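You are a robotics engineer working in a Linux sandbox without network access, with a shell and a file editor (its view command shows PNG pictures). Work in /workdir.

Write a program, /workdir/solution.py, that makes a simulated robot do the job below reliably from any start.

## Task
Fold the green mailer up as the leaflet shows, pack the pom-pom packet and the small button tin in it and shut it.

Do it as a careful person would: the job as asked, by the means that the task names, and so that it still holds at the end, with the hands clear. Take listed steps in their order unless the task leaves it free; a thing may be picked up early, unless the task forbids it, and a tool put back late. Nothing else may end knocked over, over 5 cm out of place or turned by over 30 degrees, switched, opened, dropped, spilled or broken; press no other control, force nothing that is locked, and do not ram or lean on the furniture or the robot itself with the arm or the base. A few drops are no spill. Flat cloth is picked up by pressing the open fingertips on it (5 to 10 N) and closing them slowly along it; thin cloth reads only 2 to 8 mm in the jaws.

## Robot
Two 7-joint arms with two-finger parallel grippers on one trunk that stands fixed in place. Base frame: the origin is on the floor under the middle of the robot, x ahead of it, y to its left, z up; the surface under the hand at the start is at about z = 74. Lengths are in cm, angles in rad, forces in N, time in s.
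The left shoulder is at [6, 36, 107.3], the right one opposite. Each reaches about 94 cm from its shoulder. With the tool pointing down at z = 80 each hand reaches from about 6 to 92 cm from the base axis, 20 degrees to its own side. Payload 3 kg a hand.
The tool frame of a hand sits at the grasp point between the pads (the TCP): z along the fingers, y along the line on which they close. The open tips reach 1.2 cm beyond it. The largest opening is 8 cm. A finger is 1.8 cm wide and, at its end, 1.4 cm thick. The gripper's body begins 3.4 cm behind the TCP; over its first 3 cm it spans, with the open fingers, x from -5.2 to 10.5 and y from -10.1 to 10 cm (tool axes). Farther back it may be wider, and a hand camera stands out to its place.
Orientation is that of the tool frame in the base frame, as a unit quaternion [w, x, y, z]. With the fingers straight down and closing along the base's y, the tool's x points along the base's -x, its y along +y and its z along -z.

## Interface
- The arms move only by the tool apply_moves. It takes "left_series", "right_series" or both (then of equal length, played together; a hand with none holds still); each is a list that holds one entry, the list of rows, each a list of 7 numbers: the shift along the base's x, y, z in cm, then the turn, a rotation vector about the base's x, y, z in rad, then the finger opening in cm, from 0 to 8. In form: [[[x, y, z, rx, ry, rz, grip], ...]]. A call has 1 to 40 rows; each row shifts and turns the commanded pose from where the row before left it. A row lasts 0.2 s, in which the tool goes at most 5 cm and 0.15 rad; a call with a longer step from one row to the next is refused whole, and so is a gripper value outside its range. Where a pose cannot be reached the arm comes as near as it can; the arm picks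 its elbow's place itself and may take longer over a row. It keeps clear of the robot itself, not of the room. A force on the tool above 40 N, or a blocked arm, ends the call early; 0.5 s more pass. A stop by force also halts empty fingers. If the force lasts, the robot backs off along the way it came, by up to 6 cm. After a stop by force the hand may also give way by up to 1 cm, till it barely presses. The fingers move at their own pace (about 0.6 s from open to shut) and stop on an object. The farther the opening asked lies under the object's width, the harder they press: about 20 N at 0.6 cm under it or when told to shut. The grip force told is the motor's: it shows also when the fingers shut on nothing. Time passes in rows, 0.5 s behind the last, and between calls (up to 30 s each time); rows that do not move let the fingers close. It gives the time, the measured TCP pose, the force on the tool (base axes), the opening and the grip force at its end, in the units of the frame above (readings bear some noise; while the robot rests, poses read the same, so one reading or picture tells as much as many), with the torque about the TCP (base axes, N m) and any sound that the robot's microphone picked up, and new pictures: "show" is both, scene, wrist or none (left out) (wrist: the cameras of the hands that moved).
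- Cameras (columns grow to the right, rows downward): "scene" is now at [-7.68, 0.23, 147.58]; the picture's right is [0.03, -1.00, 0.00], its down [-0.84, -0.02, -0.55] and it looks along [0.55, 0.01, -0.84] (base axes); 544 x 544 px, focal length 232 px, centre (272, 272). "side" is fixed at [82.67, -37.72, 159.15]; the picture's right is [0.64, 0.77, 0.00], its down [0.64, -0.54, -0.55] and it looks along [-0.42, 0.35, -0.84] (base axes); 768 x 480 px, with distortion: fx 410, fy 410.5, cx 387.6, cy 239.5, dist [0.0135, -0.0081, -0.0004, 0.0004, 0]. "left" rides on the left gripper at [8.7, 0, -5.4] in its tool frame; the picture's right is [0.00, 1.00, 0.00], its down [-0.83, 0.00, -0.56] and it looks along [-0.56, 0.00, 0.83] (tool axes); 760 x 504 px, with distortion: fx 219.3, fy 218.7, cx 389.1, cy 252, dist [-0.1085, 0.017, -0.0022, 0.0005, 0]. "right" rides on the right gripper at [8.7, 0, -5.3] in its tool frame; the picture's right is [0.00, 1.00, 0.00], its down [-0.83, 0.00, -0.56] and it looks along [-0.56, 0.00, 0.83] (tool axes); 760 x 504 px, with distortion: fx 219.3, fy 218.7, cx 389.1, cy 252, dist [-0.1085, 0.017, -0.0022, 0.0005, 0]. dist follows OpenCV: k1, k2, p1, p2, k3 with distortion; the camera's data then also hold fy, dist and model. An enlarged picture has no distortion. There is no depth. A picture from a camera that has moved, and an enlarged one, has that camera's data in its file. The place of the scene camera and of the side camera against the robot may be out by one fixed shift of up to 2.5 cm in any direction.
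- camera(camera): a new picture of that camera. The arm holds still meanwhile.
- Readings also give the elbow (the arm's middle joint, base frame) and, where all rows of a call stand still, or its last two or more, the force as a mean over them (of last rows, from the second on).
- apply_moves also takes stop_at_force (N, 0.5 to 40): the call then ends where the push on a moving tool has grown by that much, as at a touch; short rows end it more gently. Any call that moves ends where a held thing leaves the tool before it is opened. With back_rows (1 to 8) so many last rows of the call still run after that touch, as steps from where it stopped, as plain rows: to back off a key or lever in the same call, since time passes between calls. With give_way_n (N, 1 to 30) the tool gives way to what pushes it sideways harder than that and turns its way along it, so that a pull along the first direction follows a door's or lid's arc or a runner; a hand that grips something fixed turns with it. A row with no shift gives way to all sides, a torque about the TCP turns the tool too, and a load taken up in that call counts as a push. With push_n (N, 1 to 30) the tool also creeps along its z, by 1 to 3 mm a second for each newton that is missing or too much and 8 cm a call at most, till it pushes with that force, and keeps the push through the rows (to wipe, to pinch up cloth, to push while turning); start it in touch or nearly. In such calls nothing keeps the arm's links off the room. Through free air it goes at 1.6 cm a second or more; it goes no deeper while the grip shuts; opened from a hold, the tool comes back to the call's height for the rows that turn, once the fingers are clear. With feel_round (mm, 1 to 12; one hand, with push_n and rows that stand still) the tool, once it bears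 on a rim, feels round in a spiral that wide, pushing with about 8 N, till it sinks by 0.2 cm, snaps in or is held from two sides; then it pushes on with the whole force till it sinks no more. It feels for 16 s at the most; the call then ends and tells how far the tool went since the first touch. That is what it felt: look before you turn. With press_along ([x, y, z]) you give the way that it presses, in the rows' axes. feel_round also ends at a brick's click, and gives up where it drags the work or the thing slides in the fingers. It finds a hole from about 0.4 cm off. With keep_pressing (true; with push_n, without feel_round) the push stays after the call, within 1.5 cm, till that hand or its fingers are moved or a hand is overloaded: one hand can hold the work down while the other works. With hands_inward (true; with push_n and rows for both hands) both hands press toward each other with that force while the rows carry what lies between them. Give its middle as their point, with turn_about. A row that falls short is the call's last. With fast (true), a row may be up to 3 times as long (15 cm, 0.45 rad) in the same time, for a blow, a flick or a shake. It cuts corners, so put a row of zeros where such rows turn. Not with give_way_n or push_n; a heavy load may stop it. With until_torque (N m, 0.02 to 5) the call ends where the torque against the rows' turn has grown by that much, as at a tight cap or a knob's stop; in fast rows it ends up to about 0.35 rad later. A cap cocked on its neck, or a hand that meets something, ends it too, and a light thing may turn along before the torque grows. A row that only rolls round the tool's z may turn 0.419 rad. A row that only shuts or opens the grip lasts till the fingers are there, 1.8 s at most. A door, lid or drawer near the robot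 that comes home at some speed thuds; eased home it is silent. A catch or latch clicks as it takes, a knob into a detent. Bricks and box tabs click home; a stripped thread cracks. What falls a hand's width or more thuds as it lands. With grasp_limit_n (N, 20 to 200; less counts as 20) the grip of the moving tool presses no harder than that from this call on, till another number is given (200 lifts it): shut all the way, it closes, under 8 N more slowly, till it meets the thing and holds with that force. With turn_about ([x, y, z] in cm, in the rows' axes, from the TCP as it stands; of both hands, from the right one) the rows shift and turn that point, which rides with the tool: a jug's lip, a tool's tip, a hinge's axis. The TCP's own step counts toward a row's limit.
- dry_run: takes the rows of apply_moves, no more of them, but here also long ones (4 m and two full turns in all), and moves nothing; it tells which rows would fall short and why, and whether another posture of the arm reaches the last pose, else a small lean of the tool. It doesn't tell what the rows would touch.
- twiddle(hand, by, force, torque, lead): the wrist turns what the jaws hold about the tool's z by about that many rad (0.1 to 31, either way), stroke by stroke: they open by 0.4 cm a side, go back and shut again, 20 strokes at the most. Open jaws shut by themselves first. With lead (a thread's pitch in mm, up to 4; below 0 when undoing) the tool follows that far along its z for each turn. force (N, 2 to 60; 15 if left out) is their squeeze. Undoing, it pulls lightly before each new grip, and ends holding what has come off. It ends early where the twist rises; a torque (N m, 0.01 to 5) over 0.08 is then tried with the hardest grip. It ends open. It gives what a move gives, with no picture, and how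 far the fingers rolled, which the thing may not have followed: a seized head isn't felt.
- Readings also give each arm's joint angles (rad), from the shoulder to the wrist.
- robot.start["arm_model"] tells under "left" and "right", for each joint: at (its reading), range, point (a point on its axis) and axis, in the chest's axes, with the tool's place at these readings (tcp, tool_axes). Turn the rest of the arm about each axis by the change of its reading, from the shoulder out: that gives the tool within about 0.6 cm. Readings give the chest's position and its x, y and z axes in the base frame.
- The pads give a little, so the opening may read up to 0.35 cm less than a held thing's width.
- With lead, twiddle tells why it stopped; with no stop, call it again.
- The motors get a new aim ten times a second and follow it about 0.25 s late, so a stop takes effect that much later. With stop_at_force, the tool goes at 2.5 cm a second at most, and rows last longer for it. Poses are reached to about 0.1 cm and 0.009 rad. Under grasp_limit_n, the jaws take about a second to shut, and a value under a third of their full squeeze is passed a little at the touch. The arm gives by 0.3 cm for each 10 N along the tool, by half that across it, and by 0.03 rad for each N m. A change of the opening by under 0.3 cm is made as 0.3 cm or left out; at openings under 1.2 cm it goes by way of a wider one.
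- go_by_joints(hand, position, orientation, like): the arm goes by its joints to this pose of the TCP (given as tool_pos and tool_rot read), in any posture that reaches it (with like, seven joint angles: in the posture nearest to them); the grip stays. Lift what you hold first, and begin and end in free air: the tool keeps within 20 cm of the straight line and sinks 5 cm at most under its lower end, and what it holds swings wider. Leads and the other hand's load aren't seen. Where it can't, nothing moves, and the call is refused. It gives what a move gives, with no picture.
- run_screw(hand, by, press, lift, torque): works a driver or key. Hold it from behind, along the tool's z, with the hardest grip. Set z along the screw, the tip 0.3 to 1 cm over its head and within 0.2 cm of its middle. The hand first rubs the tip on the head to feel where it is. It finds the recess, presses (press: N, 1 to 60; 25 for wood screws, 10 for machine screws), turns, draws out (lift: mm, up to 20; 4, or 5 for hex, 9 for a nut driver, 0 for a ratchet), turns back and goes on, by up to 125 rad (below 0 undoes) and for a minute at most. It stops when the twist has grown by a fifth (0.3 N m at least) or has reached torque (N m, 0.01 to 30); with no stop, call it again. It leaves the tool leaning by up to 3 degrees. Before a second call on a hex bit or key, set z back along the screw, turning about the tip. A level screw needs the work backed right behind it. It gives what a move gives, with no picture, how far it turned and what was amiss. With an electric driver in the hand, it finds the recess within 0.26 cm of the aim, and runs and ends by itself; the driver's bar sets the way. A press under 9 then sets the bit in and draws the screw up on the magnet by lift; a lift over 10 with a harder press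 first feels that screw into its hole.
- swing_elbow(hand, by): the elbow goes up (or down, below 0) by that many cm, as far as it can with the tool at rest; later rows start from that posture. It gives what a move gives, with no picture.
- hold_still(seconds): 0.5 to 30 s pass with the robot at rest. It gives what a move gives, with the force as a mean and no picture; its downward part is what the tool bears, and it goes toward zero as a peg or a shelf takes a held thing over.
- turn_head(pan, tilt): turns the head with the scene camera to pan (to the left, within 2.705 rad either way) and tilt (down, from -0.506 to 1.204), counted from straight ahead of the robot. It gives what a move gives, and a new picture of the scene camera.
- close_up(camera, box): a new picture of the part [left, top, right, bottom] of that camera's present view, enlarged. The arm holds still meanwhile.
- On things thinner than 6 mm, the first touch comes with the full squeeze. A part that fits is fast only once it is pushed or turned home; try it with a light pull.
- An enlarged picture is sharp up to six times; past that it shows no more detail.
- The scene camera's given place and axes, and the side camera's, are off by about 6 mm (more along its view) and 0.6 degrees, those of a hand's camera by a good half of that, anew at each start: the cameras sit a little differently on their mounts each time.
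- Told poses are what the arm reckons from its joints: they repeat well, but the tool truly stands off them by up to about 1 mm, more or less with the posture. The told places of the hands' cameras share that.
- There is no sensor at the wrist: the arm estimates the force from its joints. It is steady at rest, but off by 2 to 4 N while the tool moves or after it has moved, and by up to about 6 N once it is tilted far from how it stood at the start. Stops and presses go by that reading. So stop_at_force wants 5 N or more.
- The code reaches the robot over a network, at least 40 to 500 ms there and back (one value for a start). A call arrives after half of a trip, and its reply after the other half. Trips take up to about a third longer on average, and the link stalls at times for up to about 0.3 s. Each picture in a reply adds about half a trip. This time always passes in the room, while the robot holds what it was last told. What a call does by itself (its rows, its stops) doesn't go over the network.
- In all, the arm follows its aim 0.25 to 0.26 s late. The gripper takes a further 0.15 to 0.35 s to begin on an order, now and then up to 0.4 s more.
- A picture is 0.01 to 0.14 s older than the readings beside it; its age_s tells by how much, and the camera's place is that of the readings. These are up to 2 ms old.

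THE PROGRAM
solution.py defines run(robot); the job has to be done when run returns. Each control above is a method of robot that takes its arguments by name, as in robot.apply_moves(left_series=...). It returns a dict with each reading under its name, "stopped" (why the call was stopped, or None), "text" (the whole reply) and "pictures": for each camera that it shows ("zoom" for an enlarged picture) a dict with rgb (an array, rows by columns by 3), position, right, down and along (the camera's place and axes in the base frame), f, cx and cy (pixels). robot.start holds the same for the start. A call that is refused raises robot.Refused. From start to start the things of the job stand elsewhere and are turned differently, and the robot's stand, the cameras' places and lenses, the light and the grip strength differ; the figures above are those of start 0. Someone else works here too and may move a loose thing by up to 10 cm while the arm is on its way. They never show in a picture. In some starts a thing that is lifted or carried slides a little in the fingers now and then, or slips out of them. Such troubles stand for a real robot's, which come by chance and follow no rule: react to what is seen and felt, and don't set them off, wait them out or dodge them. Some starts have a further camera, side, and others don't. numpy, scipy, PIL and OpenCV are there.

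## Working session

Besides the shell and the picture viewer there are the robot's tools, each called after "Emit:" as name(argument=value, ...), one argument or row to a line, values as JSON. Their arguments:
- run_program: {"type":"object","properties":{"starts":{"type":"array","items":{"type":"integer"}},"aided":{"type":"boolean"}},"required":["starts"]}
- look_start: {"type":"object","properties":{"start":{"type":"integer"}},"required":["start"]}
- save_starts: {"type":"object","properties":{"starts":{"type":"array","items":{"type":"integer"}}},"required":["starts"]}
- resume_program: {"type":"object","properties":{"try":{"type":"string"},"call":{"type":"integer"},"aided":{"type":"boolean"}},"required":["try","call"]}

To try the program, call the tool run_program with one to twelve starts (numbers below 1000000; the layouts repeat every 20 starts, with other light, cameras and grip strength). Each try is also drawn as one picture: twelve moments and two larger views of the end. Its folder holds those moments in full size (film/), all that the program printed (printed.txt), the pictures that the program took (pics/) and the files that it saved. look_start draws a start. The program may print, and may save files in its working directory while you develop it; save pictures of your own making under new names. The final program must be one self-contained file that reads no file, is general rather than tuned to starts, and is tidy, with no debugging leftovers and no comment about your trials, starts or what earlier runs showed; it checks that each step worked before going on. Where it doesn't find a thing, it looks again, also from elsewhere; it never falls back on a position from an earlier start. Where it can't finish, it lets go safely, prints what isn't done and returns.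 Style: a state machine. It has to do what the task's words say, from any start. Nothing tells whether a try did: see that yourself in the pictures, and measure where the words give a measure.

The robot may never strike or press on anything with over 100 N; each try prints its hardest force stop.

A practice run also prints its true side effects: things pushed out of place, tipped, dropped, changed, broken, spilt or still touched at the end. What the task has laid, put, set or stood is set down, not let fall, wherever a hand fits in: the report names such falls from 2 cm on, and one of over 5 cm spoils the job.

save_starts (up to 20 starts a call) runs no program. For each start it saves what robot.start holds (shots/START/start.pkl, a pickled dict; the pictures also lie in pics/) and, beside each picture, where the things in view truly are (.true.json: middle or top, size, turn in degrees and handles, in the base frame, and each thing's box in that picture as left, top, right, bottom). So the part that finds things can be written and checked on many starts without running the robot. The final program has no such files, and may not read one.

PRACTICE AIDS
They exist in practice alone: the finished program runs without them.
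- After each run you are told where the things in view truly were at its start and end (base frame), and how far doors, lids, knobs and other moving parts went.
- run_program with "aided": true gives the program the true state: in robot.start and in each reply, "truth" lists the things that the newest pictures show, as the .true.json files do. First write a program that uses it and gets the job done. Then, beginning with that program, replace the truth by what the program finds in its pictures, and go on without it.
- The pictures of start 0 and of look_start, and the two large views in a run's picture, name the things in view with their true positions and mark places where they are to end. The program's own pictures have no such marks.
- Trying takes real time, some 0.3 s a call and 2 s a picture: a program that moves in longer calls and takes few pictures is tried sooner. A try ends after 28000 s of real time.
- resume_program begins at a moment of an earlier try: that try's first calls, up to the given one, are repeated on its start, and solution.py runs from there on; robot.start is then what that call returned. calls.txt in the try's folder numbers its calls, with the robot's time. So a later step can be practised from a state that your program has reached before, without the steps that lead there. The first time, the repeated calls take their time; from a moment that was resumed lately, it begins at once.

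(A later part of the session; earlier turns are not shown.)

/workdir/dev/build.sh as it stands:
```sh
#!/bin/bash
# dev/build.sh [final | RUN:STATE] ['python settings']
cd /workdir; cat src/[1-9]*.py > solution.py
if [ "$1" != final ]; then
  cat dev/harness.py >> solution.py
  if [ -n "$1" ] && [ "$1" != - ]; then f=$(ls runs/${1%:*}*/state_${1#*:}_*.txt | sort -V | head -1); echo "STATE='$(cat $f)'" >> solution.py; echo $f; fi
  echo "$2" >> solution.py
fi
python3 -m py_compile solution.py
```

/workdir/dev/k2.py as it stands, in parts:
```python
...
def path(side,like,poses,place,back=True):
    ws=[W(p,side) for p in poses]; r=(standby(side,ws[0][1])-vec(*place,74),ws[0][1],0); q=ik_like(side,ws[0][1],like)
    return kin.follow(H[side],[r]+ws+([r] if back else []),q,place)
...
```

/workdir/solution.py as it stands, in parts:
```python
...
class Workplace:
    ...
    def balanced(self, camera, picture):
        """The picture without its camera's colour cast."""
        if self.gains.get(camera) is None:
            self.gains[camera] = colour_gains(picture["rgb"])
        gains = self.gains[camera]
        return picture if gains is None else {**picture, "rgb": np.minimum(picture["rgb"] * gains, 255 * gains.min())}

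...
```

```bash
cd /workdir && cat $(ls -d runs/* | tail -1)/log.txt | cut -c1-92 | tail -24
```

```text
    #484 look (52.8,0.0,3.7) err(0.1,-0.1,-0.3) q0.98 n165
   #485 apply l [47.99 27.01 98.  ] F[ 0 -1 -1] g0.0 q[0,-13,12,147,3,45,9] e34  
   #486 apply l [49.06 -0.21 84.18] F[ 0 -2  0] g0.0 q[18,25,20,124,-15,33,54] e27  
   #487 apply l [49.08 -0.18 81.47] F[-1 -2  2] g0.0 q[20,28,18,123,-17,30,55] e26  
   #488 apply l [49.12 -0.23 90.2 ] F[ 0 -1 -1] g0.0 q[17,17,23,124,-10,39,51] e28  
   #489 go_by l [48.   27.06 98.03] F[ 0 -2 -1] g0.0 q[0,-13,11,147,3,44,9] e34  
    #490 look (52.8,0.0,3.8) err(0.1,-0.1,-0.2) q0.99 n176
```

```bash
cd /workdir && python3 - <<'EOF'
import sys
sys.path.insert(0,'/workdir/dev'); from sub import sub
sub(7,'''        self.scene = self.balanced("scene", self.robot.turn_head(pan=0.0, tilt=0.97 - 0.04 * anew)["pictures"]["scene"])''',
'''        reply = self.robot.turn_head(pan=0.0, tilt=0.97 - 0.04 * anew)
        self.scene = self.balanced("scene", reply["pictures"]["scene"])''')
EOF
dev/build.sh final; awk 'length>120 {print FILENAME": "FNR": "length}' src/*.py; cp solution.py /tmp/final_b.py
```

```text
src/1_geometry.py: 124: 124
src/2_vision.py: 145: 124
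src/3_arms.py: 18: 121
src/6_cell.py: 142: 123
src/7_job.py: 32: 121
src/7_job.py: 40: 127
src/7_job.py: 66: 121
src/7_job.py: 133: 122
src/7_job.py: 160: 124
src/7_job.py: 206: 122
src/7_job.py: 297: 127
```

Emit:
run_program(
  starts=[103,123,110,111,112,113,114,115,116,117,118,119],
)

```text
start 103: the program ran to its end; ended at 1089 s after 513 calls; force stops 0; side effects: none; picture: runs/092_start103/film.png
truly, at the start (base frame, cm): green mailer middle [49.6, 15.6, 74.1], turned -44.0 degrees; pom-pom packet middle [50.7, 44.8, 74.9], turned 9.0 degrees; green mailer inside top [49.8, 15.9, 74.3], turned -44.0 degrees; small button tin middle [55.6, -27.8, 74.9], turned 137.0 degrees; green mailer left back ear middle [47.3, 29.8, 74.1], turned to 0.0 degrees (shut 90.0, open 0.0); green mailer left inner wall middle [35.6, 29.1, 74.1], turned to 0.0 degrees (shut 90.0, open 0.0); green mailer left wall top middle [38.0, 26.7, 74.1], turned to 0.0 degrees (shut 90.0, open 0.0); green mailer left outer wall middle [40.6, 24.3, 74.1], turned to -0.0 degrees (shut 90.0, open 0.0); green mailer left lid wing middle [54.1, 35.5, 74.1], turned to 0.0 degrees (shut 90.0, open 0.0); green mailer back wall middle [55.7, 22.0, 74.1], turned to -0.0 degrees (shut 90.0, open 0.0); green mailer left front ear middle [35.3, 17.4, 74.1], turned to -0.0 degrees (shut 90.0, open 0.0); green mailer lid middle [61.7, 28.2, 74.1], turned to -0.0 degrees (shut 90.0, open 0.0); green mailer right front ear middle [51.8, 1.4, 74.1], turned to -0.0 degrees (shut 90.0, open 0.0); end board middle [50.5, 60.3, 79.1], turned -90.0 degrees; green mailer right inner wall middle [63.5, 2.1, 74.1], turned to 0.0 degrees (shut 90.0, open 0.0); green mailer tuck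 flap middle [67.4, 34.1, 74.1], turned to -0.0 degrees (shut 90.0, open 0.0)
truly, at the end (base frame, cm): green mailer middle [52.4, 0.1, 74.1], turned -90.0 degrees; pom-pom packet middle [52.6, 3.2, 75.2], turned -1.0 degrees; green mailer inside top [52.8, 0.1, 74.3], turned -90.0 degrees; small button tin middle [52.9, -2.8, 75.2], turned 134.0 degrees; green mailer left wall top middle [52.4, 9.2, 80.5], turned to 83.1 degrees (shut 90.0, open 0.0); green mailer right wall top middle [52.4, -8.9, 80.5], turned to 81.0 degrees (shut 90.0, open 0.0); green mailer left front ear middle [49.2, 9.1, 77.2], turned to 89.5 degrees (shut 90.0, open 0.0); green mailer left outer wall middle [52.4, 9.5, 77.3], turned to 89.6 degrees (shut 90.0, open 0.0); green mailer right front ear middle [49.2, -8.9, 77.2], turned to 89.5 degrees (shut 90.0, open 0.0); green mailer right outer wall middle [52.4, -9.2, 77.3], turned to 89.6 degrees (shut 90.0, open 0.0); green mailer left inner wall middle [52.4, 8.8, 77.4], turned to 96.2 degrees (shut 90.0, open 0.0); green mailer left lid wing middle [52.5, 8.2, 77.9], turned to 92.6 degrees (shut 90.0, open 0.0); green mailer right inner wall middle [52.4, -8.5, 77.5], turned to 98.3 degrees (shut 90.0, open 0.0); green mailer right lid wing middle [52.5, -8.0, 77.9], turned to 92.1 degrees (shut 90.0, open 0.0); green mailer left back ear middle [55.5, 9.1, 77.1], turned to 89.5 degrees (shut 90.0, open 0.0); green mailer lid middle [52.5, 0.1, 80.2], turned to 91.5 degrees (shut 90.0, open 0.0)
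truly, parts that move: green mailer left back ear turns from 90 (shut) to 0 (open) degrees: 0 at the start, -38.4 to 155.7 on the way, 89.5 at the end; green mailer left inner wall turns from 90 (shut) to 0 (open) degrees: 0 at the start, 0 to 106.1 on the way, 96.2 at the end; green mailer left wall top turns from 90 (shut) to 0 (open) degrees: 0 at the start, -0.2 to 99.5 on the way, 83.1 at the end; green mailer left outer wall turns from 90 (shut) to 0 (open) degrees: -0 at the start, -0.5 to 90.4 on the way, 89.6 at the end; green mailer left lid wing turns from 90 (shut) to 0 (open) degrees: 0 at the start, -2.2 to 158.5 on the way, 92.6 at the end; green mailer back wall turns from 90 (shut) to 0 (open) degrees: -0 at the start, -0 to 150.9 on the way, 90.9 at the end; green mailer left front ear turns from 90 (shut) to 0 (open) degrees: -0 at the start, -41.9 to 139.7 on the way, 89.5 at the end; green mailer lid turns from 90 (shut) to 0 (open) degrees: -0 at the start, -39.7 to 91.5 on the way, 91.5 at the end
The mailer is folded, packed and shut.

start 123: the program ran to its end; ended at 1007 s after 503 calls; force stops 0; side effects: none; picture: runs/092_start123/film.png
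truly, at the start (base frame, cm): green mailer middle [49.6, 15.6, 74.1], turned -44.0 degrees; pom-pom packet middle [50.7, 44.8, 74.9], turned 9.0 degrees; green mailer inside top [49.8, 15.9, 74.3], turned -44.0 degrees; small button tin middle [55.6, -27.8, 74.9], turned 137.0 degrees; green mailer left lid wing middle [54.1, 35.5, 74.1], turned to 0.0 degrees (shut 90.0, open 0.0); green mailer left back ear middle [47.3, 29.8, 74.1], turned to 0.0 degrees (shut 90.0, open 0.0); green mailer lid middle [61.7, 28.2, 74.1], turned to -0.0 degrees (shut 90.0, open 0.0); green mailer back wall middle [55.7, 22.0, 74.1], turned to -0.0 degrees (shut 90.0, open 0.0); green mailer tuck flap middle [67.4, 34.1, 74.1], turned to -0.0 degrees (shut 90.0, open 0.0); green mailer left outer wall middle [40.6, 24.3, 74.1], turned to -0.0 degrees (shut 90.0, open 0.0); green mailer left wall top middle [38.0, 26.7, 74.1], turned to 0.0 degrees (shut 90.0, open 0.0); green mailer left inner wall middle [35.6, 29.1, 74.1], turned to 0.0 degrees (shut 90.0, open 0.0); green mailer right inner wall middle [63.5, 2.1, 74.1], turned to 0.0 degrees (shut 90.0, open 0.0); green mailer right lid wing middle [69.3, 20.9, 74.1], turned to 0.0 degrees (shut 90.0, open 0.0); green mailer right wall top middle [61.1, 4.5, 74.1], turned to 0.0 degrees (shut 90.0, open 0.0); green mailer right front ear middle [51.8, 1.4, 74.1], turned to -0.0 degrees (shut 90.0, open 0.0)
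truly, at the end (base frame, cm): green mailer middle [52.6, 0.0, 74.1], turned -89.0 degrees; pom-pom packet middle [52.6, 2.9, 75.2], turned 2.0 degrees; green mailer inside top [53.0, 0.0, 74.3], turned -89.0 degrees; small button tin middle [52.6, -2.9, 75.2], turned 138.0 degrees; green mailer left wall top middle [52.5, 9.0, 80.5], turned to 81.1 degrees (shut 90.0, open 0.0); green mailer right wall top middle [52.7, -9.0, 80.5], turned to 81.7 degrees (shut 90.0, open 0.0); green mailer left outer wall middle [52.5, 9.4, 77.3], turned to 89.6 degrees (shut 90.0, open 0.0); green mailer left front ear middle [49.3, 9.0, 77.2], turned to 89.5 degrees (shut 90.0, open 0.0); green mailer right front ear middle [49.6, -9.1, 77.2], turned to 89.5 degrees (shut 90.0, open 0.0); green mailer right outer wall middle [52.8, -9.3, 77.3], turned to 89.6 degrees (shut 90.0, open 0.0); green mailer left inner wall middle [52.5, 8.6, 77.5], turned to 98.1 degrees (shut 90.0, open 0.0); green mailer left lid wing middle [52.6, 8.1, 77.9], turned to 92.9 degrees (shut 90.0, open 0.0); green mailer right inner wall middle [52.7, -8.6, 77.4], turned to 97.5 degrees (shut 90.0, open 0.0); green mailer right lid wing middle [52.8, -8.1, 77.9], turned to 93.2 degrees (shut 90.0, open 0.0); green mailer left back ear middle [55.6, 9.1, 77.1], turned to 89.5 degrees (shut 90.0, open 0.0); green mailer lid middle [52.7, 0.0, 80.2], turned to 91.5 degrees (shut 90.0, open 0.0)
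truly, parts that move: green mailer left lid wing turns from 90 (shut) to 0 (open) degrees: 0 at the start, -2.4 to 159.2 on the way, 92.9 at the end; green mailer left back ear turns from 90 (shut) to 0 (open) degrees: 0 at the start, -41.5 to 154.3 on the way, 89.5 at the end; green mailer lid turns from 90 (shut) to 0 (open) degrees: -0 at the start, -40.4 to 91.5 on the way, 91.5 at the end; green mailer back wall turns from 90 (shut) to 0 (open) degrees: -0 at the start, -0 to 151.7 on the way, 90.9 at the end; green mailer tuck flap turns from 90 (shut) to 0 (open) degrees: -0 at the start, -0 to 114.4 on the way, 88.1 at the end; green mailer left outer wall turns from 90 (shut) to 0 (open) degrees: -0 at the start, -0.7 to 90.4 on the way, 89.6 at the end; green mailer left wall top turns from 90 (shut) to 0 (open) degrees: 0 at the start, -0.2 to 99.6 on the way, 81.1 at the end; green mailer left inner wall turns from 90 (shut) to 0 (open) degrees: 0 at the start, 0 to 111 on the way, 98.1 at the end
The mailer is folded, packed and shut.

start 110: the program ran to its end; ended at 1042 s after 534 calls; force stops 1, the hardest at 40 N; side effects: none; picture: runs/092_start110/film.png
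truly, at the start (base frame, cm): green mailer middle [47.2, 4.4, 74.1], turned 148.0 degrees; pom-pom packet middle [38.6, 41.7, 74.9], turned -117.0 degrees; green mailer inside top [47.0, 4.1, 74.3], turned 148.0 degrees; small button tin middle [56.1, -21.8, 74.9], turned 111.0 degrees; green mailer left lid wing middle [46.8, -16.0, 74.1], turned to 0.0 degrees (shut 90.0, open 0.0); green mailer left back ear middle [52.3, -9.1, 74.1], turned to 0.0 degrees (shut 90.0, open 0.0); green mailer front wall middle [51.8, 11.8, 74.1], turned to 0.0 degrees (shut 90.0, open 0.0); green mailer left inner wall middle [63.6, -5.9, 74.1], turned to 0.0 degrees (shut 90.0, open 0.0); green mailer right front ear middle [42.1, 17.8, 74.1], turned to -0.0 degrees (shut 90.0, open 0.0); green mailer left wall top middle [60.7, -4.1, 74.1], turned to 0.0 degrees (shut 90.0, open 0.0); green mailer left outer wall middle [57.8, -2.3, 74.1], turned to -0.0 degrees (shut 90.0, open 0.0); green mailer lid middle [37.9, -10.4, 74.1], turned to -0.0 degrees (shut 90.0, open 0.0); green mailer left front ear middle [61.5, 5.6, 74.1], turned to -0.0 degrees (shut 90.0, open 0.0); end board middle [50.5, 55.3, 79.1], turned -90.0 degrees; green mailer back wall middle [42.5, -3.1, 74.1], turned to -0.0 degrees (shut 90.0, open 0.0); green mailer tuck flap middle [33.5, -17.4, 74.1], turned to -0.0 degrees (shut 90.0, open 0.0)
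truly, at the end (base frame, cm): green mailer middle [52.3, 0.4, 74.1], turned -88.0 degrees; pom-pom packet middle [52.5, 3.3, 75.2], turned -178.0 degrees; green mailer inside top [52.7, 0.4, 74.3], turned -88.0 degrees; small button tin middle [52.2, -2.6, 75.2], turned 114.0 degrees; green mailer left wall top middle [51.9, 9.4, 80.5], turned to 81.9 degrees (shut 90.0, open 0.0); green mailer right wall top middle [52.7, -8.6, 80.4], turned to 91.1 degrees (shut 90.0, open 0.0); green mailer left outer wall middle [51.9, 9.7, 77.3], turned to 89.6 degrees (shut 90.0, open 0.0); green mailer left front ear middle [48.8, 9.3, 77.2], turned to 89.5 degrees (shut 90.0, open 0.0); green mailer left inner wall middle [52.0, 9.0, 77.4], turned to 97.4 degrees (shut 90.0, open 0.0); green mailer left lid wing middle [52.1, 8.5, 77.9], turned to 93.3 degrees (shut 90.0, open 0.0); green mailer right front ear middle [49.6, -8.7, 77.2], turned to 89.5 degrees (shut 90.0, open 0.0); green mailer right outer wall middle [52.7, -9.0, 77.3], turned to 89.6 degrees (shut 90.0, open 0.0); green mailer left back ear middle [55.0, 9.5, 77.1], turned to 89.5 degrees (shut 90.0, open 0.0); green mailer right lid wing middle [52.8, -7.7, 77.9], turned to 93.1 degrees (shut 90.0, open 0.0); green mailer right inner wall middle [52.7, -8.2, 77.3], turned to 88.2 degrees (shut 90.0, open 0.0); green mailer right back ear middle [55.8, -8.5, 77.1], turned to 89.5 degrees (shut 90.0, open 0.0)
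truly, parts that move: green mailer left lid wing turns from 90 (shut) to 0 (open) degrees: 0 at the start, -3 to 159.7 on the way, 93.3 at the end; green mailer left back ear turns from 90 (shut) to 0 (open) degrees: 0 at the start, -44.6 to 157 on the way, 89.5 at the end; green mailer front wall turns from 90 (shut) to 0 (open) degrees: 0 at the start, 0 to 149 on the way, 89.4 at the end; green mailer left inner wall turns from 90 (shut) to 0 (open) degrees: 0 at the start, 0 to 106.8 on the way, 97.4 at the end; green mailer right front ear turns from 90 (shut) to 0 (open) degrees: -0 at the start, -36.2 to 140.3 on the way, 89.5 at the end; green mailer left wall top turns from 90 (shut) to 0 (open) degrees: 0 at the start, -0.2 to 99.3 on the way, 81.9 at the end; green mailer left outer wall turns from 90 (shut) to 0 (open) degrees: -0 at the start, -1 to 90.4 on the way, 89.6 at the end; green mailer lid turns from 90 (shut) to 0 (open) degrees: -0 at the start, -39.5 to 91.5 on the way, 91.5 at the end
The mailer is folded, packed and shut.

start 111: the program ran to its end; ended at 940 s after 502 calls; force stops 0; side effects: none; picture: runs/092_start111/film.png
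truly, at the start (base frame, cm): green mailer middle [48.3, 3.5, 74.1], turned -98.0 degrees; pom-pom packet middle [54.3, 44.6, 74.9], turned 39.0 degrees; green mailer inside top [48.7, 3.4, 74.3], turned -98.0 degrees; small button tin middle [53.1, -24.8, 74.9], turned -66.0 degrees; green mailer right inner wall middle [45.5, -15.7, 74.1], turned to 0.0 degrees (shut 90.0, open 0.0); green mailer right wall top middle [46.0, -12.3, 74.1], turned to 0.0 degrees (shut 90.0, open 0.0); green mailer right back ear middle [55.2, -9.1, 74.1], turned to 0.0 degrees (shut 90.0, open 0.0); green mailer right outer wall middle [46.5, -8.9, 74.1], turned to -0.0 degrees (shut 90.0, open 0.0); green mailer left inner wall middle [51.2, 22.7, 74.1], turned to 0.0 degrees (shut 90.0, open 0.0); green mailer right lid wing middle [64.1, -9.5, 74.1], turned to 0.0 degrees (shut 90.0, open 0.0); green mailer left wall top middle [50.7, 19.3, 74.1], turned to 0.0 degrees (shut 90.0, open 0.0); green mailer left outer wall middle [50.1, 15.9, 74.1], turned to -0.0 degrees (shut 90.0, open 0.0); green mailer right front ear middle [38.1, -6.6, 74.1], turned to -0.0 degrees (shut 90.0, open 0.0); green mailer left front ear middle [41.4, 16.1, 74.1], turned to -0.0 degrees (shut 90.0, open 0.0); green mailer left back ear middle [58.6, 13.6, 74.1], turned to 0.0 degrees (shut 90.0, open 0.0); green mailer back wall middle [57.0, 2.2, 74.1], turned to -0.0 degrees (shut 90.0, open 0.0)
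truly, at the end (base frame, cm): green mailer middle [52.1, 0.1, 74.1], turned -86.0 degrees; pom-pom packet middle [52.0, 3.1, 75.2], turned 4.0 degrees; green mailer inside top [52.5, 0.1, 74.3], turned -86.0 degrees; small button tin middle [51.5, -2.9, 75.2], turned -64.0 degrees; green mailer left wall top middle [51.6, 9.1, 80.5], turned to 81.8 degrees (shut 90.0, open 0.0); green mailer right wall top middle [52.7, -8.9, 80.5], turned to 86.1 degrees (shut 90.0, open 0.0); green mailer left outer wall middle [51.5, 9.4, 77.3], turned to 89.6 degrees (shut 90.0, open 0.0); green mailer right front ear middle [49.5, -9.1, 77.2], turned to 89.5 degrees (shut 90.0, open 0.0); green mailer left front ear middle [48.4, 8.9, 77.2], turned to 89.5 degrees (shut 90.0, open 0.0); green mailer right outer wall middle [52.7, -9.2, 77.3], turned to 89.6 degrees (shut 90.0, open 0.0); green mailer left inner wall middle [51.6, 8.7, 77.4], turned to 97.5 degrees (shut 90.0, open 0.0); green mailer left lid wing middle [51.7, 8.2, 77.9], turned to 91.8 degrees (shut 90.0, open 0.0); green mailer right inner wall middle [52.7, -8.5, 77.4], turned to 93.2 degrees (shut 90.0, open 0.0); green mailer right lid wing middle [52.8, -7.9, 77.9], turned to 93.0 degrees (shut 90.0, open 0.0); green mailer left back ear middle [54.7, 9.3, 77.1], turned to 89.5 degrees (shut 90.0, open 0.0); green mailer right back ear middle [55.8, -8.7, 77.1], turned to 89.5 degrees (shut 90.0, open 0.0)
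truly, parts that move: green mailer right inner wall turns from 90 (shut) to 0 (open) degrees: 0 at the start, 0 to 111.3 on the way, 93.2 at the end; green mailer right wall top turns from 90 (shut) to 0 (open) degrees: 0 at the start, -0.1 to 99.1 on the way, 86.1 at the end; green mailer right back ear turns from 90 (shut) to 0 (open) degrees: 0 at the start, -40.2 to 158.3 on the way, 89.5 at the end; green mailer right outer wall turns from 90 (shut) to 0 (open) degrees: -0 at the start, -0.3 to 90.4 on the way, 89.6 at the end; green mailer left inner wall turns from 90 (shut) to 0 (open) degrees: 0 at the start, 0 to 110.9 on the way, 97.5 at the end; green mailer right lid wing turns from 90 (shut) to 0 (open) degrees: 0 at the start, -0.3 to 159.6 on the way, 93 at the end; green mailer left wall top turns from 90 (shut) to 0 (open) degrees: 0 at the start, -0.2 to 99.5 on the way, 81.8 at the end; green mailer left outer wall turns from 90 (shut) to 0 (open) degrees: -0 at the start, -0.6 to 90.4 on the way, 89.6 at the end
The mailer is folded, packed and shut.

start 112: the program ran to its end; ended at 932 s after 500 calls; force stops 0; side effects: none; picture: runs/092_start112/film.png
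truly, at the start (base frame, cm): green mailer middle [35.2, 4.0, 74.1], turned -106.0 degrees; pom-pom packet middle [42.8, 40.3, 74.9], turned -169.0 degrees; green mailer inside top [35.6, 3.9, 74.3], turned -106.0 degrees; small button tin middle [31.2, -28.9, 74.9], turned -120.0 degrees; green mailer right lid wing middle [49.2, -10.9, 74.1], turned to 0.0 degrees (shut 90.0, open 0.0); green mailer left inner wall middle [40.5, 22.7, 74.1], turned to 0.0 degrees (shut 90.0, open 0.0); green mailer right back ear middle [40.5, -9.4, 74.1], turned to 0.0 degrees (shut 90.0, open 0.0); green mailer left wall top middle [39.6, 19.4, 74.1], turned to 0.0 degrees (shut 90.0, open 0.0); green mailer left outer wall middle [38.6, 16.0, 74.1], turned to -0.0 degrees (shut 90.0, open 0.0); green mailer lid middle [52.0, -0.7, 74.1], turned to -0.0 degrees (shut 90.0, open 0.0); green mailer left back ear middle [46.7, 12.7, 74.1], turned to 0.0 degrees (shut 90.0, open 0.0); green mailer tuck flap middle [60.0, -3.0, 74.1], turned to -0.0 degrees (shut 90.0, open 0.0); green mailer right wall top middle [30.9, -11.4, 74.1], turned to 0.0 degrees (shut 90.0, open 0.0); green mailer right inner wall middle [30.0, -14.7, 74.1], turned to 0.0 degrees (shut 90.0, open 0.0); green mailer right outer wall middle [31.8, -8.0, 74.1], turned to -0.0 degrees (shut 90.0, open 0.0); green mailer back wall middle [43.7, 1.6, 74.1], turned to -0.0 degrees (shut 90.0, open 0.0)
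truly, at the end (base frame, cm): green mailer middle [52.3, 0.2, 74.1], turned -89.0 degrees; pom-pom packet middle [52.5, 3.1, 75.2], turned -179.0 degrees; green mailer inside top [52.7, 0.2, 74.3], turned -89.0 degrees; small button tin middle [51.9, -2.8, 75.2], turned -118.0 degrees; green mailer left wall top middle [52.1, 9.2, 80.5], turned to 81.9 degrees (shut 90.0, open 0.0); green mailer right wall top middle [52.6, -8.9, 80.5], turned to 81.2 degrees (shut 90.0, open 0.0); green mailer left outer wall middle [52.1, 9.5, 77.3], turned to 89.6 degrees (shut 90.0, open 0.0); green mailer left front ear middle [48.9, 9.1, 77.2], turned to 89.5 degrees (shut 90.0, open 0.0); green mailer right front ear middle [49.4, -8.9, 77.2], turned to 89.5 degrees (shut 90.0, open 0.0); green mailer right outer wall middle [52.6, -9.2, 77.3], turned to 89.6 degrees (shut 90.0, open 0.0); green mailer left inner wall middle [52.1, 8.8, 77.4], turned to 97.4 degrees (shut 90.0, open 0.0); green mailer left lid wing middle [52.3, 8.3, 77.9], turned to 91.9 degrees (shut 90.0, open 0.0); green mailer right inner wall middle [52.5, -8.5, 77.5], turned to 98.0 degrees (shut 90.0, open 0.0); green mailer right lid wing middle [52.7, -8.0, 77.9], turned to 92.0 degrees (shut 90.0, open 0.0); green mailer left back ear middle [55.2, 9.2, 77.1], turned to 89.5 degrees (shut 90.0, open 0.0); green mailer right back ear middle [55.7, -8.8, 77.1], turned to 89.5 degrees (shut 90.0, open 0.0)
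truly, parts that move: green mailer right lid wing turns from 90 (shut) to 0 (open) degrees: 0 at the start, 0 to 157.9 on the way, 92 at the end; green mailer left inner wall turns from 90 (shut) to 0 (open) degrees: 0 at the start, 0 to 104.4 on the way, 97.4 at the end; green mailer right back ear turns from 90 (shut) to 0 (open) degrees: 0 at the start, -45.4 to 159.7 on the way, 89.5 at the end; green mailer left wall top turns from 90 (shut) to 0 (open) degrees: 0 at the start, -0.2 to 99.5 on the way, 81.9 at the end; green mailer left outer wall turns from 90 (shut) to 0 (open) degrees: -0 at the start, -1 to 90.4 on the way, 89.6 at the end; green mailer lid turns from 90 (shut) to 0 (open) degrees: -0 at the start, -39.9 to 91.5 on the way, 91.5 at the end; green mailer left back ear turns from 90 (shut) to 0 (open) degrees: 0 at the start, -45.4 to 155.2 on the way, 89.5 at the end; green mailer tuck flap turns from 90 (shut) to 0 (open) degrees: -0 at the start, -0 to 115.3 on the way, 88.1 at the end
The mailer is folded, packed and shut.

start 113: the program ran to its end; ended at 1072 s after 567 calls; force stops 0; side effects: none; picture: runs/092_start113/film.png
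truly, at the start (base frame, cm): green mailer middle [41.0, 3.8, 74.1], turned -109.0 degrees; pom-pom packet middle [35.8, 29.4, 74.9], turned 108.0 degrees; green mailer inside top [41.4, 3.7, 74.3], turned -109.0 degrees; small button tin middle [37.2, -32.4, 74.9], turned -41.0 degrees; green mailer left inner wall middle [47.4, 22.1, 74.1], turned to 0.0 degrees (shut 90.0, open 0.0); green mailer left back ear middle [53.0, 11.8, 74.1], turned to 0.0 degrees (shut 90.0, open 0.0); green mailer left lid wing middle [61.0, 8.0, 74.1], turned to 0.0 degrees (shut 90.0, open 0.0); green mailer left wall top middle [46.3, 18.9, 74.1], turned to 0.0 degrees (shut 90.0, open 0.0); green mailer right back ear middle [45.4, -9.9, 74.1], turned to 0.0 degrees (shut 90.0, open 0.0); green mailer right lid wing middle [54.0, -11.9, 74.1], turned to 0.0 degrees (shut 90.0, open 0.0); green mailer left outer wall middle [45.1, 15.6, 74.1], turned to -0.0 degrees (shut 90.0, open 0.0); green mailer right inner wall middle [34.6, -14.5, 74.1], turned to 0.0 degrees (shut 90.0, open 0.0); green mailer right wall top middle [35.7, -11.3, 74.1], turned to 0.0 degrees (shut 90.0, open 0.0); green mailer right outer wall middle [36.9, -8.0, 74.1], turned to -0.0 degrees (shut 90.0, open 0.0); mailer leaflet middle [80.2, 0.4, 87.3], turned -87.0 degrees; green mailer left front ear middle [36.6, 17.5, 74.1], turned to -0.0 degrees (shut 90.0, open 0.0)
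truly, at the end (base frame, cm): green mailer middle [52.1, -0.2, 74.1], turned -87.0 degrees; pom-pom packet middle [52.1, 2.8, 75.2], turned -177.0 degrees; green mailer inside top [52.5, -0.1, 74.3], turned -87.0 degrees; small button tin middle [51.7, -3.1, 75.2], turned -42.0 degrees; green mailer right wall top middle [52.6, -9.2, 80.5], turned to 80.9 degrees (shut 90.0, open 0.0); green mailer left wall top middle [51.6, 8.8, 80.5], turned to 82.6 degrees (shut 90.0, open 0.0); green mailer right front ear middle [49.4, -9.3, 77.2], turned to 89.5 degrees (shut 90.0, open 0.0); green mailer right outer wall middle [52.6, -9.5, 77.3], turned to 89.6 degrees (shut 90.0, open 0.0); green mailer left outer wall middle [51.6, 9.2, 77.3], turned to 89.6 degrees (shut 90.0, open 0.0); green mailer left front ear middle [48.4, 8.6, 77.2], turned to 89.5 degrees (shut 90.0, open 0.0); green mailer right inner wall middle [52.6, -8.8, 77.5], turned to 98.3 degrees (shut 90.0, open 0.0); green mailer right lid wing middle [52.7, -8.3, 77.9], turned to 91.8 degrees (shut 90.0, open 0.0); green mailer left inner wall middle [51.6, 8.5, 77.4], turned to 96.7 degrees (shut 90.0, open 0.0); green mailer left lid wing middle [51.8, 7.9, 77.9], turned to 93.1 degrees (shut 90.0, open 0.0); green mailer left back ear middle [54.7, 9.0, 77.1], turned to 89.5 degrees (shut 90.0, open 0.0); green mailer right back ear middle [55.7, -9.0, 77.1], turned to 89.5 degrees (shut 90.0, open 0.0)
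truly, parts that move: green mailer left inner wall turns from 90 (shut) to 0 (open) degrees: 0 at the start, 0 to 105.7 on the way, 96.7 at the end; green mailer left back ear turns from 90 (shut) to 0 (open) degrees: 0 at the start, -41.8 to 153.8 on the way, 89.5 at the end; green mailer left lid wing turns from 90 (shut) to 0 (open) degrees: 0 at the start, -2.8 to 159.5 on the way, 93.1 at the end; green mailer left wall top turns from 90 (shut) to 0 (open) degrees: 0 at the start, -0.2 to 99.6 on the way, 82.6 at the end; green mailer right back ear turns from 90 (shut) to 0 (open) degrees: 0 at the start, -41.8 to 155.2 on the way, 89.5 at the end; green mailer right lid wing turns from 90 (shut) to 0 (open) degrees: 0 at the start, 0 to 157.4 on the way, 91.8 at the end; green mailer left outer wall turns from 90 (shut) to 0 (open) degrees: -0 at the start, -1.2 to 90.4 on the way, 89.6 at the end; green mailer right inner wall turns from 90 (shut) to 0 (open) degrees: 0 at the start, 0 to 110.8 on the way, 98.3 at the end
Trying to make room for the hands: the button tin isn't under the hand
The mailer is folded, packed and shut.

start 114: the program ran to its end; ended at 992 s after 531 calls; force stops 0; side effects: none; picture: runs/092_start114/film.png
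truly, at the start (base frame, cm): green mailer middle [41.5, 1.4, 74.1], turned -90.0 degrees; pom-pom packet middle [45.9, 38.7, 74.9], turned 144.0 degrees; green mailer inside top [41.9, 1.4, 74.3], turned -90.0 degrees; small button tin middle [38.8, -35.1, 74.9], turned -34.0 degrees; green mailer left lid wing middle [59.1, 11.8, 74.1], turned to 0.0 degrees (shut 90.0, open 0.0); green mailer left back ear middle [50.3, 12.9, 74.1], turned to 0.0 degrees (shut 90.0, open 0.0); green mailer left inner wall middle [41.6, 20.8, 74.1], turned to 0.0 degrees (shut 90.0, open 0.0); green mailer right inner wall middle [41.4, -18.0, 74.1], turned to 0.0 degrees (shut 90.0, open 0.0); green mailer left wall top middle [41.6, 17.4, 74.1], turned to 0.0 degrees (shut 90.0, open 0.0); green mailer right wall top middle [41.4, -14.6, 74.1], turned to 0.0 degrees (shut 90.0, open 0.0); green mailer right back ear middle [50.1, -10.1, 74.1], turned to 0.0 degrees (shut 90.0, open 0.0); green mailer left outer wall middle [41.6, 13.9, 74.1], turned to -0.0 degrees (shut 90.0, open 0.0); green mailer right outer wall middle [41.5, -11.1, 74.1], turned to -0.0 degrees (shut 90.0, open 0.0); green mailer right lid wing middle [59.0, -9.2, 74.1], turned to 0.0 degrees (shut 90.0, open 0.0); green mailer lid middle [59.0, 1.3, 74.1], turned to -0.0 degrees (shut 90.0, open 0.0); green mailer right front ear middle [32.8, -10.0, 74.1], turned to -0.0 degrees (shut 90.0, open 0.0)
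truly, at the end (base frame, cm): green mailer middle [52.2, 0.3, 74.1], turned -88.0 degrees; pom-pom packet middle [52.3, 3.1, 75.2], turned -178.0 degrees; green mailer inside top [52.6, 0.3, 74.3], turned -88.0 degrees; small button tin middle [51.4, -2.7, 75.2], turned -32.0 degrees; green mailer left wall top middle [51.9, 9.3, 80.5], turned to 82.4 degrees (shut 90.0, open 0.0); green mailer right wall top middle [52.5, -8.7, 80.5], turned to 90.1 degrees (shut 90.0, open 0.0); green mailer left outer wall middle [51.9, 9.7, 77.3], turned to 89.6 degrees (shut 90.0, open 0.0); green mailer left front ear middle [48.7, 9.2, 77.2], turned to 89.5 degrees (shut 90.0, open 0.0); green mailer left inner wall middle [51.9, 9.0, 77.4], turned to 96.8 degrees (shut 90.0, open 0.0); green mailer right front ear middle [49.4, -8.8, 77.2], turned to 89.5 degrees (shut 90.0, open 0.0); green mailer left lid wing middle [52.0, 8.4, 77.9], turned to 93.7 degrees (shut 90.0, open 0.0); green mailer right outer wall middle [52.6, -9.0, 77.3], turned to 89.6 degrees (shut 90.0, open 0.0); green mailer left back ear middle [55.0, 9.4, 77.1], turned to 89.5 degrees (shut 90.0, open 0.0); green mailer right lid wing middle [52.6, -7.8, 77.9], turned to 92.0 degrees (shut 90.0, open 0.0); green mailer right inner wall middle [52.5, -8.3, 77.4], turned to 89.3 degrees (shut 90.0, open 0.0); green mailer right back ear middle [55.6, -8.6, 77.1], turned to 89.5 degrees (shut 90.0, open 0.0)
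truly, parts that move: green mailer left lid wing turns from 90 (shut) to 0 (open) degrees: 0 at the start, -3.4 to 160.5 on the way, 93.7 at the end; green mailer left back ear turns from 90 (shut) to 0 (open) degrees: 0 at the start, -43.1 to 156.2 on the way, 89.5 at the end; green mailer left inner wall turns from 90 (shut) to 0 (open) degrees: 0 at the start, 0 to 108.4 on the way, 96.8 at the end; green mailer right inner wall turns from 90 (shut) to 0 (open) degrees: 0 at the start, 0 to 106.1 on the way, 89.3 at the end; green mailer left wall top turns from 90 (shut) to 0 (open) degrees: 0 at the start, -0.2 to 99.5 on the way, 82.4 at the end; green mailer right wall top turns from 90 (shut) to 0 (open) degrees: 0 at the start, -0.2 to 98.8 on the way, 90.1 at the end; green mailer right back ear turns from 90 (shut) to 0 (open) degrees: 0 at the start, -43.1 to 157.2 on the way, 89.5 at the end; green mailer left outer wall turns from 90 (shut) to 0 (open) degrees: -0 at the start, -1 to 90.4 on the way, 89.6 at the end
The mailer is folded, packed and shut.

start 115: the program ran to its end; ended at 947 s after 494 calls; force stops 0; side effects: none; picture: runs/092_start115/film.png
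truly, at the start (base frame, cm): green mailer middle [48.0, -5.0, 74.1], turned -71.0 degrees; pom-pom packet middle [48.7, 37.9, 74.9], turned 66.0 degrees; green mailer inside top [48.4, -4.8, 74.3], turned -71.0 degrees; small button tin middle [53.1, -38.1, 74.9], turned -72.0 degrees; green mailer left lid wing middle [61.1, 10.7, 74.1], turned to 0.0 degrees (shut 90.0, open 0.0); green mailer left back ear middle [52.4, 8.8, 74.1], turned to 0.0 degrees (shut 90.0, open 0.0); green mailer left wall top middle [42.8, 10.1, 74.1], turned to 0.0 degrees (shut 90.0, open 0.0); green mailer left outer wall middle [43.9, 6.9, 74.1], turned to -0.0 degrees (shut 90.0, open 0.0); green mailer right inner wall middle [54.4, -23.3, 74.1], turned to 0.0 degrees (shut 90.0, open 0.0); green mailer left inner wall middle [41.7, 13.4, 74.1], turned to 0.0 degrees (shut 90.0, open 0.0); green mailer lid middle [64.5, 0.8, 74.1], turned to -0.0 degrees (shut 90.0, open 0.0); green mailer back wall middle [56.4, -2.1, 74.1], turned to -0.0 degrees (shut 90.0, open 0.0); green mailer right wall top middle [53.3, -20.1, 74.1], turned to 0.0 degrees (shut 90.0, open 0.0); green mailer tuck flap middle [72.3, 3.5, 74.1], turned to -0.0 degrees (shut 90.0, open 0.0); green mailer right outer wall middle [52.1, -16.8, 74.1], turned to -0.0 degrees (shut 90.0, open 0.0); green mailer right back ear middle [60.0, -13.0, 74.1], turned to 0.0 degrees (shut 90.0, open 0.0)
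truly, at the end (base frame, cm): green mailer middle [52.2, 0.4, 74.1], turned -88.0 degrees; pom-pom packet middle [53.1, 3.5, 75.2], turned 2.0 degrees; green mailer inside top [52.6, 0.5, 74.3], turned -88.0 degrees; small button tin middle [52.5, -2.5, 75.2], turned -69.0 degrees; green mailer left wall top middle [51.9, 9.5, 80.5], turned to 84.2 degrees (shut 90.0, open 0.0); green mailer right wall top middle [52.5, -8.6, 80.5], turned to 79.8 degrees (shut 90.0, open 0.0); green mailer left outer wall middle [51.9, 9.8, 77.3], turned to 89.6 degrees (shut 90.0, open 0.0); green mailer left front ear middle [48.7, 9.4, 77.2], turned to 89.5 degrees (shut 90.0, open 0.0); green mailer left inner wall middle [51.9, 9.1, 77.4], turned to 95.1 degrees (shut 90.0, open 0.0); green mailer left lid wing middle [52.1, 8.5, 77.9], turned to 93.0 degrees (shut 90.0, open 0.0); green mailer right front ear middle [49.3, -8.7, 77.2], turned to 89.5 degrees (shut 90.0, open 0.0); green mailer right outer wall middle [52.5, -8.9, 77.3], turned to 89.6 degrees (shut 90.0, open 0.0); green mailer left back ear middle [55.0, 9.5, 77.1], turned to 89.5 degrees (shut 90.0, open 0.0); green mailer right inner wall middle [52.5, -8.2, 77.5], turned to 99.5 degrees (shut 90.0, open 0.0); green mailer right lid wing middle [52.6, -7.6, 77.9], turned to 93.4 degrees (shut 90.0, open 0.0); green mailer right back ear middle [55.6, -8.5, 77.1], turned to 89.5 degrees (shut 90.0, open 0.0)
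truly, parts that move: green mailer left lid wing turns from 90 (shut) to 0 (open) degrees: 0 at the start, -3.5 to 159.6 on the way, 93 at the end; green mailer left back ear turns from 90 (shut) to 0 (open) degrees: 0 at the start, -45.9 to 156.9 on the way, 89.5 at the end; green mailer left wall top turns from 90 (shut) to 0 (open) degrees: 0 at the start, -0.2 to 99.3 on the way, 84.2 at the end; green mailer left outer wall turns from 90 (shut) to 0 (open) degrees: -0 at the start, -1.1 to 90.4 on the way, 89.6 at the end; green mailer right inner wall turns from 90 (shut) to 0 (open) degrees: 0 at the start, 0 to 108.4 on the way, 99.5 at the end; green mailer left inner wall turns from 90 (shut) to 0 (open) degrees: 0 at the start, 0 to 109.5 on the way, 95.1 at the end; green mailer lid turns from 90 (shut) to 0 (open) degrees: -0 at the start, -40.6 to 91.5 on the way, 91.5 at the end; green mailer back wall turns from 90 (shut) to 0 (open) degrees: -0 at the start, -0 to 152.9 on the way, 90.9 at the end
The mailer is folded, packed and shut.

start 116: the program ran to its end; ended at 1067 s after 527 calls; force stops 0; side effects: none; picture: runs/092_start116/film.png
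truly, at the start (base frame, cm): green mailer middle [53.7, -4.0, 74.1], turned -144.0 degrees; pom-pom packet middle [56.2, 21.5, 74.9], turned -4.0 degrees; green mailer inside top [54.0, -4.3, 74.3], turned -144.0 degrees; small button tin middle [46.4, -27.9, 74.9], turned -144.0 degrees; green mailer left front ear middle [57.9, 9.8, 74.1], turned to -0.0 degrees (shut 90.0, open 0.0); green mailer front wall middle [48.5, 3.1, 74.1], turned to 0.0 degrees (shut 90.0, open 0.0); green mailer left outer wall middle [63.8, 3.4, 74.1], turned to -0.0 degrees (shut 90.0, open 0.0); green mailer left wall top middle [66.6, 5.5, 74.1], turned to 0.0 degrees (shut 90.0, open 0.0); green mailer left inner wall middle [69.4, 7.5, 74.1], turned to 0.0 degrees (shut 90.0, open 0.0); green mailer right front ear middle [39.4, -3.8, 74.1], turned to -0.0 degrees (shut 90.0, open 0.0); green mailer right lid wing middle [55.7, -24.3, 74.1], turned to 0.0 degrees (shut 90.0, open 0.0); green mailer right back ear middle [49.6, -17.8, 74.1], turned to 0.0 degrees (shut 90.0, open 0.0); green mailer lid middle [64.1, -18.0, 74.1], turned to -0.0 degrees (shut 90.0, open 0.0); green mailer back wall middle [59.0, -11.1, 74.1], turned to -0.0 degrees (shut 90.0, open 0.0); green mailer left back ear middle [68.1, -4.1, 74.1], turned to 0.0 degrees (shut 90.0, open 0.0); green mailer right outer wall middle [43.7, -11.4, 74.1], turned to -0.0 degrees (shut 90.0, open 0.0)
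truly, at the end (base frame, cm): green mailer middle [52.8, 0.4, 74.1], turned -85.0 degrees; pom-pom packet middle [52.7, 3.2, 75.2], turned 6.0 degrees; green mailer inside top [53.2, 0.4, 74.3], turned -85.0 degrees; small button tin middle [53.0, -2.5, 75.2], turned -139.0 degrees; green mailer left wall top middle [52.0, 9.4, 80.5], turned to 80.8 degrees (shut 90.0, open 0.0); green mailer right wall top middle [53.7, -8.6, 80.5], turned to 89.3 degrees (shut 90.0, open 0.0); green mailer left outer wall middle [51.9, 9.7, 77.3], turned to 89.6 degrees (shut 90.0, open 0.0); green mailer left front ear middle [48.8, 9.1, 77.2], turned to 89.5 degrees (shut 90.0, open 0.0); green mailer left inner wall middle [52.0, 9.0, 77.5], turned to 98.5 degrees (shut 90.0, open 0.0); green mailer left lid wing middle [52.2, 8.5, 77.9], turned to 92.7 degrees (shut 90.0, open 0.0); green mailer right front ear middle [50.5, -8.9, 77.2], turned to 89.5 degrees (shut 90.0, open 0.0); green mailer right outer wall middle [53.7, -8.9, 77.3], turned to 89.6 degrees (shut 90.0, open 0.0); green mailer left back ear middle [55.0, 9.7, 77.1], turned to 89.5 degrees (shut 90.0, open 0.0); green mailer right lid wing middle [53.7, -7.7, 77.9], turned to 92.4 degrees (shut 90.0, open 0.0); green mailer right inner wall middle [53.6, -8.2, 77.4], turned to 90.0 degrees (shut 90.0, open 0.0); green mailer right back ear middle [56.7, -8.3, 77.1], turned to 89.5 degrees (shut 90.0, open 0.0)
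truly, parts that move: green mailer left front ear turns from 90 (shut) to 0 (open) degrees: -0 at the start, -27.9 to 140.4 on the way, 89.5 at the end; green mailer front wall turns from 90 (shut) to 0 (open) degrees: 0 at the start, 0 to 147 on the way, 89.2 at the end; green mailer left outer wall turns from 90 (shut) to 0 (open) degrees: -0 at the start, -1.1 to 90.4 on the way, 89.6 at the end; green mailer left wall top turns from 90 (shut) to 0 (open) degrees: 0 at the start, -0.2 to 99.6 on the way, 80.8 at the end; green mailer left inner wall turns from 90 (shut) to 0 (open) degrees: 0 at the start, 0 to 114.5 on the way, 98.5 at the end; green mailer right front ear turns from 90 (shut) to 0 (open) degrees: -0 at the start, -27.9 to 138.9 on the way, 89.5 at the end; green mailer right lid wing turns from 90 (shut) to 0 (open) degrees: 0 at the start, 0 to 158.2 on the way, 92.4 at the end; green mailer right back ear turns from 90 (shut) to 0 (open) degrees: 0 at the start, -45.2 to 158.3 on the way, 89.5 at the end
The mailer is folded, packed and shut.

start 117: the program ran to its end; ended at 1090 s after 533 calls; force stops 0; side effects: none; picture: runs/092_start117/film.png
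truly, at the start (base frame, cm): green mailer middle [45.9, -4.6, 74.1], turned -89.0 degrees; pom-pom packet middle [43.1, 25.4, 74.9], turned 20.0 degrees; green mailer inside top [46.3, -4.6, 74.3], turned -89.0 degrees; small button tin middle [46.8, -37.1, 74.9], turned -47.0 degrees; green mailer left lid wing middle [63.1, 6.3, 74.1], turned to 0.0 degrees (shut 90.0, open 0.0); green mailer right inner wall middle [46.4, -24.1, 74.1], turned to 0.0 degrees (shut 90.0, open 0.0); green mailer right wall top middle [46.3, -20.6, 74.1], turned to 0.0 degrees (shut 90.0, open 0.0); green mailer right outer wall middle [46.2, -17.1, 74.1], turned to -0.0 degrees (shut 90.0, open 0.0); green mailer left back ear middle [54.3, 7.1, 74.1], turned to 0.0 degrees (shut 90.0, open 0.0); green mailer right front ear middle [37.5, -16.4, 74.1], turned to -0.0 degrees (shut 90.0, open 0.0); mailer leaflet middle [86.0, 0.4, 87.3], turned -91.0 degrees; green mailer right back ear middle [54.8, -15.9, 74.1], turned to 0.0 degrees (shut 90.0, open 0.0); green mailer left inner wall middle [45.4, 14.8, 74.1], turned to 0.0 degrees (shut 90.0, open 0.0); green mailer left wall top middle [45.5, 11.3, 74.1], turned to 0.0 degrees (shut 90.0, open 0.0); green mailer left outer wall middle [45.6, 7.8, 74.1], turned to -0.0 degrees (shut 90.0, open 0.0); green mailer lid middle [63.3, -4.2, 74.1], turned to -0.0 degrees (shut 90.0, open 0.0)
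truly, at the end (base frame, cm): green mailer middle [52.6, 0.3, 74.1], turned -90.0 degrees; pom-pom packet middle [52.5, 3.5, 75.2], turned -1.0 degrees; green mailer inside top [53.0, 0.3, 74.3], turned -90.0 degrees; small button tin middle [52.7, -2.6, 75.2], turned -47.0 degrees; green mailer left wall top middle [52.6, 9.3, 80.5], turned to 81.4 degrees (shut 90.0, open 0.0); green mailer right wall top middle [52.6, -8.7, 80.5], turned to 90.2 degrees (shut 90.0, open 0.0); end board middle [50.5, 45.3, 79.1], turned -90.0 degrees; green mailer left front ear middle [49.4, 9.3, 77.2], turned to 89.5 degrees (shut 90.0, open 0.0); green mailer left outer wall middle [52.6, 9.6, 77.3], turned to 89.6 degrees (shut 90.0, open 0.0); green mailer right front ear middle [49.4, -8.7, 77.2], turned to 89.5 degrees (shut 90.0, open 0.0); green mailer right outer wall middle [52.6, -9.1, 77.3], turned to 89.6 degrees (shut 90.0, open 0.0); green mailer left inner wall middle [52.6, 8.9, 77.5], turned to 97.9 degrees (shut 90.0, open 0.0); green mailer left lid wing middle [52.7, 8.4, 77.9], turned to 91.3 degrees (shut 90.0, open 0.0); green mailer right lid wing middle [52.7, -7.9, 77.9], turned to 90.5 degrees (shut 90.0, open 0.0); green mailer right inner wall middle [52.6, -8.3, 77.3], turned to 89.1 degrees (shut 90.0, open 0.0); green mailer left back ear middle [55.7, 9.3, 77.1], turned to 89.5 degrees (shut 90.0, open 0.0)
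truly, parts that move: green mailer left lid wing turns from 90 (shut) to 0 (open) degrees: 0 at the start, -4 to 156.4 on the way, 91.3 at the end; green mailer right inner wall turns from 90 (shut) to 0 (open) degrees: 0 at the start, 0 to 110.7 on the way, 89.1 at the end; green mailer right wall top turns from 90 (shut) to 0 (open) degrees: 0 at the start, -0.1 to 99 on the way, 90.2 at the end; green mailer right outer wall turns from 90 (shut) to 0 (open) degrees: -0 at the start, -0 to 90.4 on the way, 89.6 at the end; green mailer left back ear turns from 90 (shut) to 0 (open) degrees: 0 at the start, -43 to 155.9 on the way, 89.5 at the end; green mailer right front ear turns from 90 (shut) to 0 (open) degrees: -0 at the start, -39.2 to 140.2 on the way, 89.5 at the end; green mailer right back ear turns from 90 (shut) to 0 (open) degrees: 0 at the start, -43 to 159.3 on the way, 89.5 at the end; green mailer left inner wall turns from 90 (shut) to 0 (open) degrees: 0 at the start, 0 to 109.8 on the way, 97.9 at the end
The mailer is folded, packed and shut.

start 118: the program ran to its end; ended at 988 s after 515 calls; force stops 0; side effects: none; picture: runs/092_start118/film.png
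truly, at the start (base frame, cm): green mailer middle [49.8, 8.2, 74.1], turned -87.0 degrees; pom-pom packet middle [60.0, 35.6, 74.9], turned -105.0 degrees; green mailer inside top [50.2, 8.2, 74.3], turned -87.0 degrees; small button tin middle [48.8, -37.9, 74.9], turned 73.0 degrees; green mailer left inner wall middle [48.9, 27.6, 74.1], turned to 0.0 degrees (shut 90.0, open 0.0); green mailer left wall top middle [49.1, 24.1, 74.1], turned to 0.0 degrees (shut 90.0, open 0.0); green mailer left outer wall middle [49.2, 20.6, 74.1], turned to -0.0 degrees (shut 90.0, open 0.0); green mailer left front ear middle [40.6, 19.2, 74.1], turned to -0.0 degrees (shut 90.0, open 0.0); green mailer left back ear middle [58.0, 20.1, 74.1], turned to 0.0 degrees (shut 90.0, open 0.0); green mailer right inner wall middle [50.8, -11.2, 74.1], turned to 0.0 degrees (shut 90.0, open 0.0); green mailer front wall middle [41.1, 7.7, 74.1], turned to 0.0 degrees (shut 90.0, open 0.0); green mailer right wall top middle [50.6, -7.8, 74.1], turned to 0.0 degrees (shut 90.0, open 0.0); green mailer left lid wing middle [66.8, 19.5, 74.1], turned to 0.0 degrees (shut 90.0, open 0.0); green mailer back wall middle [58.7, 8.6, 74.1], turned to -0.0 degrees (shut 90.0, open 0.0); green mailer right back ear middle [59.0, -2.9, 74.1], turned to 0.0 degrees (shut 90.0, open 0.0); green mailer right outer wall middle [50.4, -4.3, 74.1], turned to -0.0 degrees (shut 90.0, open 0.0)
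truly, at the end (base frame, cm): green mailer middle [52.4, 0.1, 74.1], turned -90.0 degrees; pom-pom packet middle [52.2, 2.9, 75.2], turned 179.0 degrees; green mailer inside top [52.8, 0.1, 74.3], turned -90.0 degrees; small button tin middle [52.2, -3.1, 75.2], turned 72.0 degrees; green mailer left wall top middle [52.4, 9.1, 80.5], turned to 82.0 degrees (shut 90.0, open 0.0); green mailer right wall top middle [52.5, -8.9, 80.5], turned to 80.4 degrees (shut 90.0, open 0.0); green mailer left front ear middle [49.2, 9.1, 77.2], turned to 89.5 degrees (shut 90.0, open 0.0); green mailer left outer wall middle [52.4, 9.4, 77.3], turned to 89.6 degrees (shut 90.0, open 0.0); green mailer right front ear middle [49.3, -8.9, 77.2], turned to 89.5 degrees (shut 90.0, open 0.0); green mailer right outer wall middle [52.5, -9.3, 77.3], turned to 89.6 degrees (shut 90.0, open 0.0); green mailer left inner wall middle [52.4, 8.7, 77.4], turned to 97.3 degrees (shut 90.0, open 0.0); green mailer left lid wing middle [52.5, 8.2, 77.9], turned to 91.9 degrees (shut 90.0, open 0.0); green mailer right inner wall middle [52.5, -8.6, 77.5], turned to 98.9 degrees (shut 90.0, open 0.0); green mailer right lid wing middle [52.6, -8.0, 77.9], turned to 92.0 degrees (shut 90.0, open 0.0); green mailer left back ear middle [55.5, 9.1, 77.1], turned to 89.5 degrees (shut 90.0, open 0.0); green mailer right back ear middle [55.6, -8.9, 77.1], turned to 89.5 degrees (shut 90.0, open 0.0)
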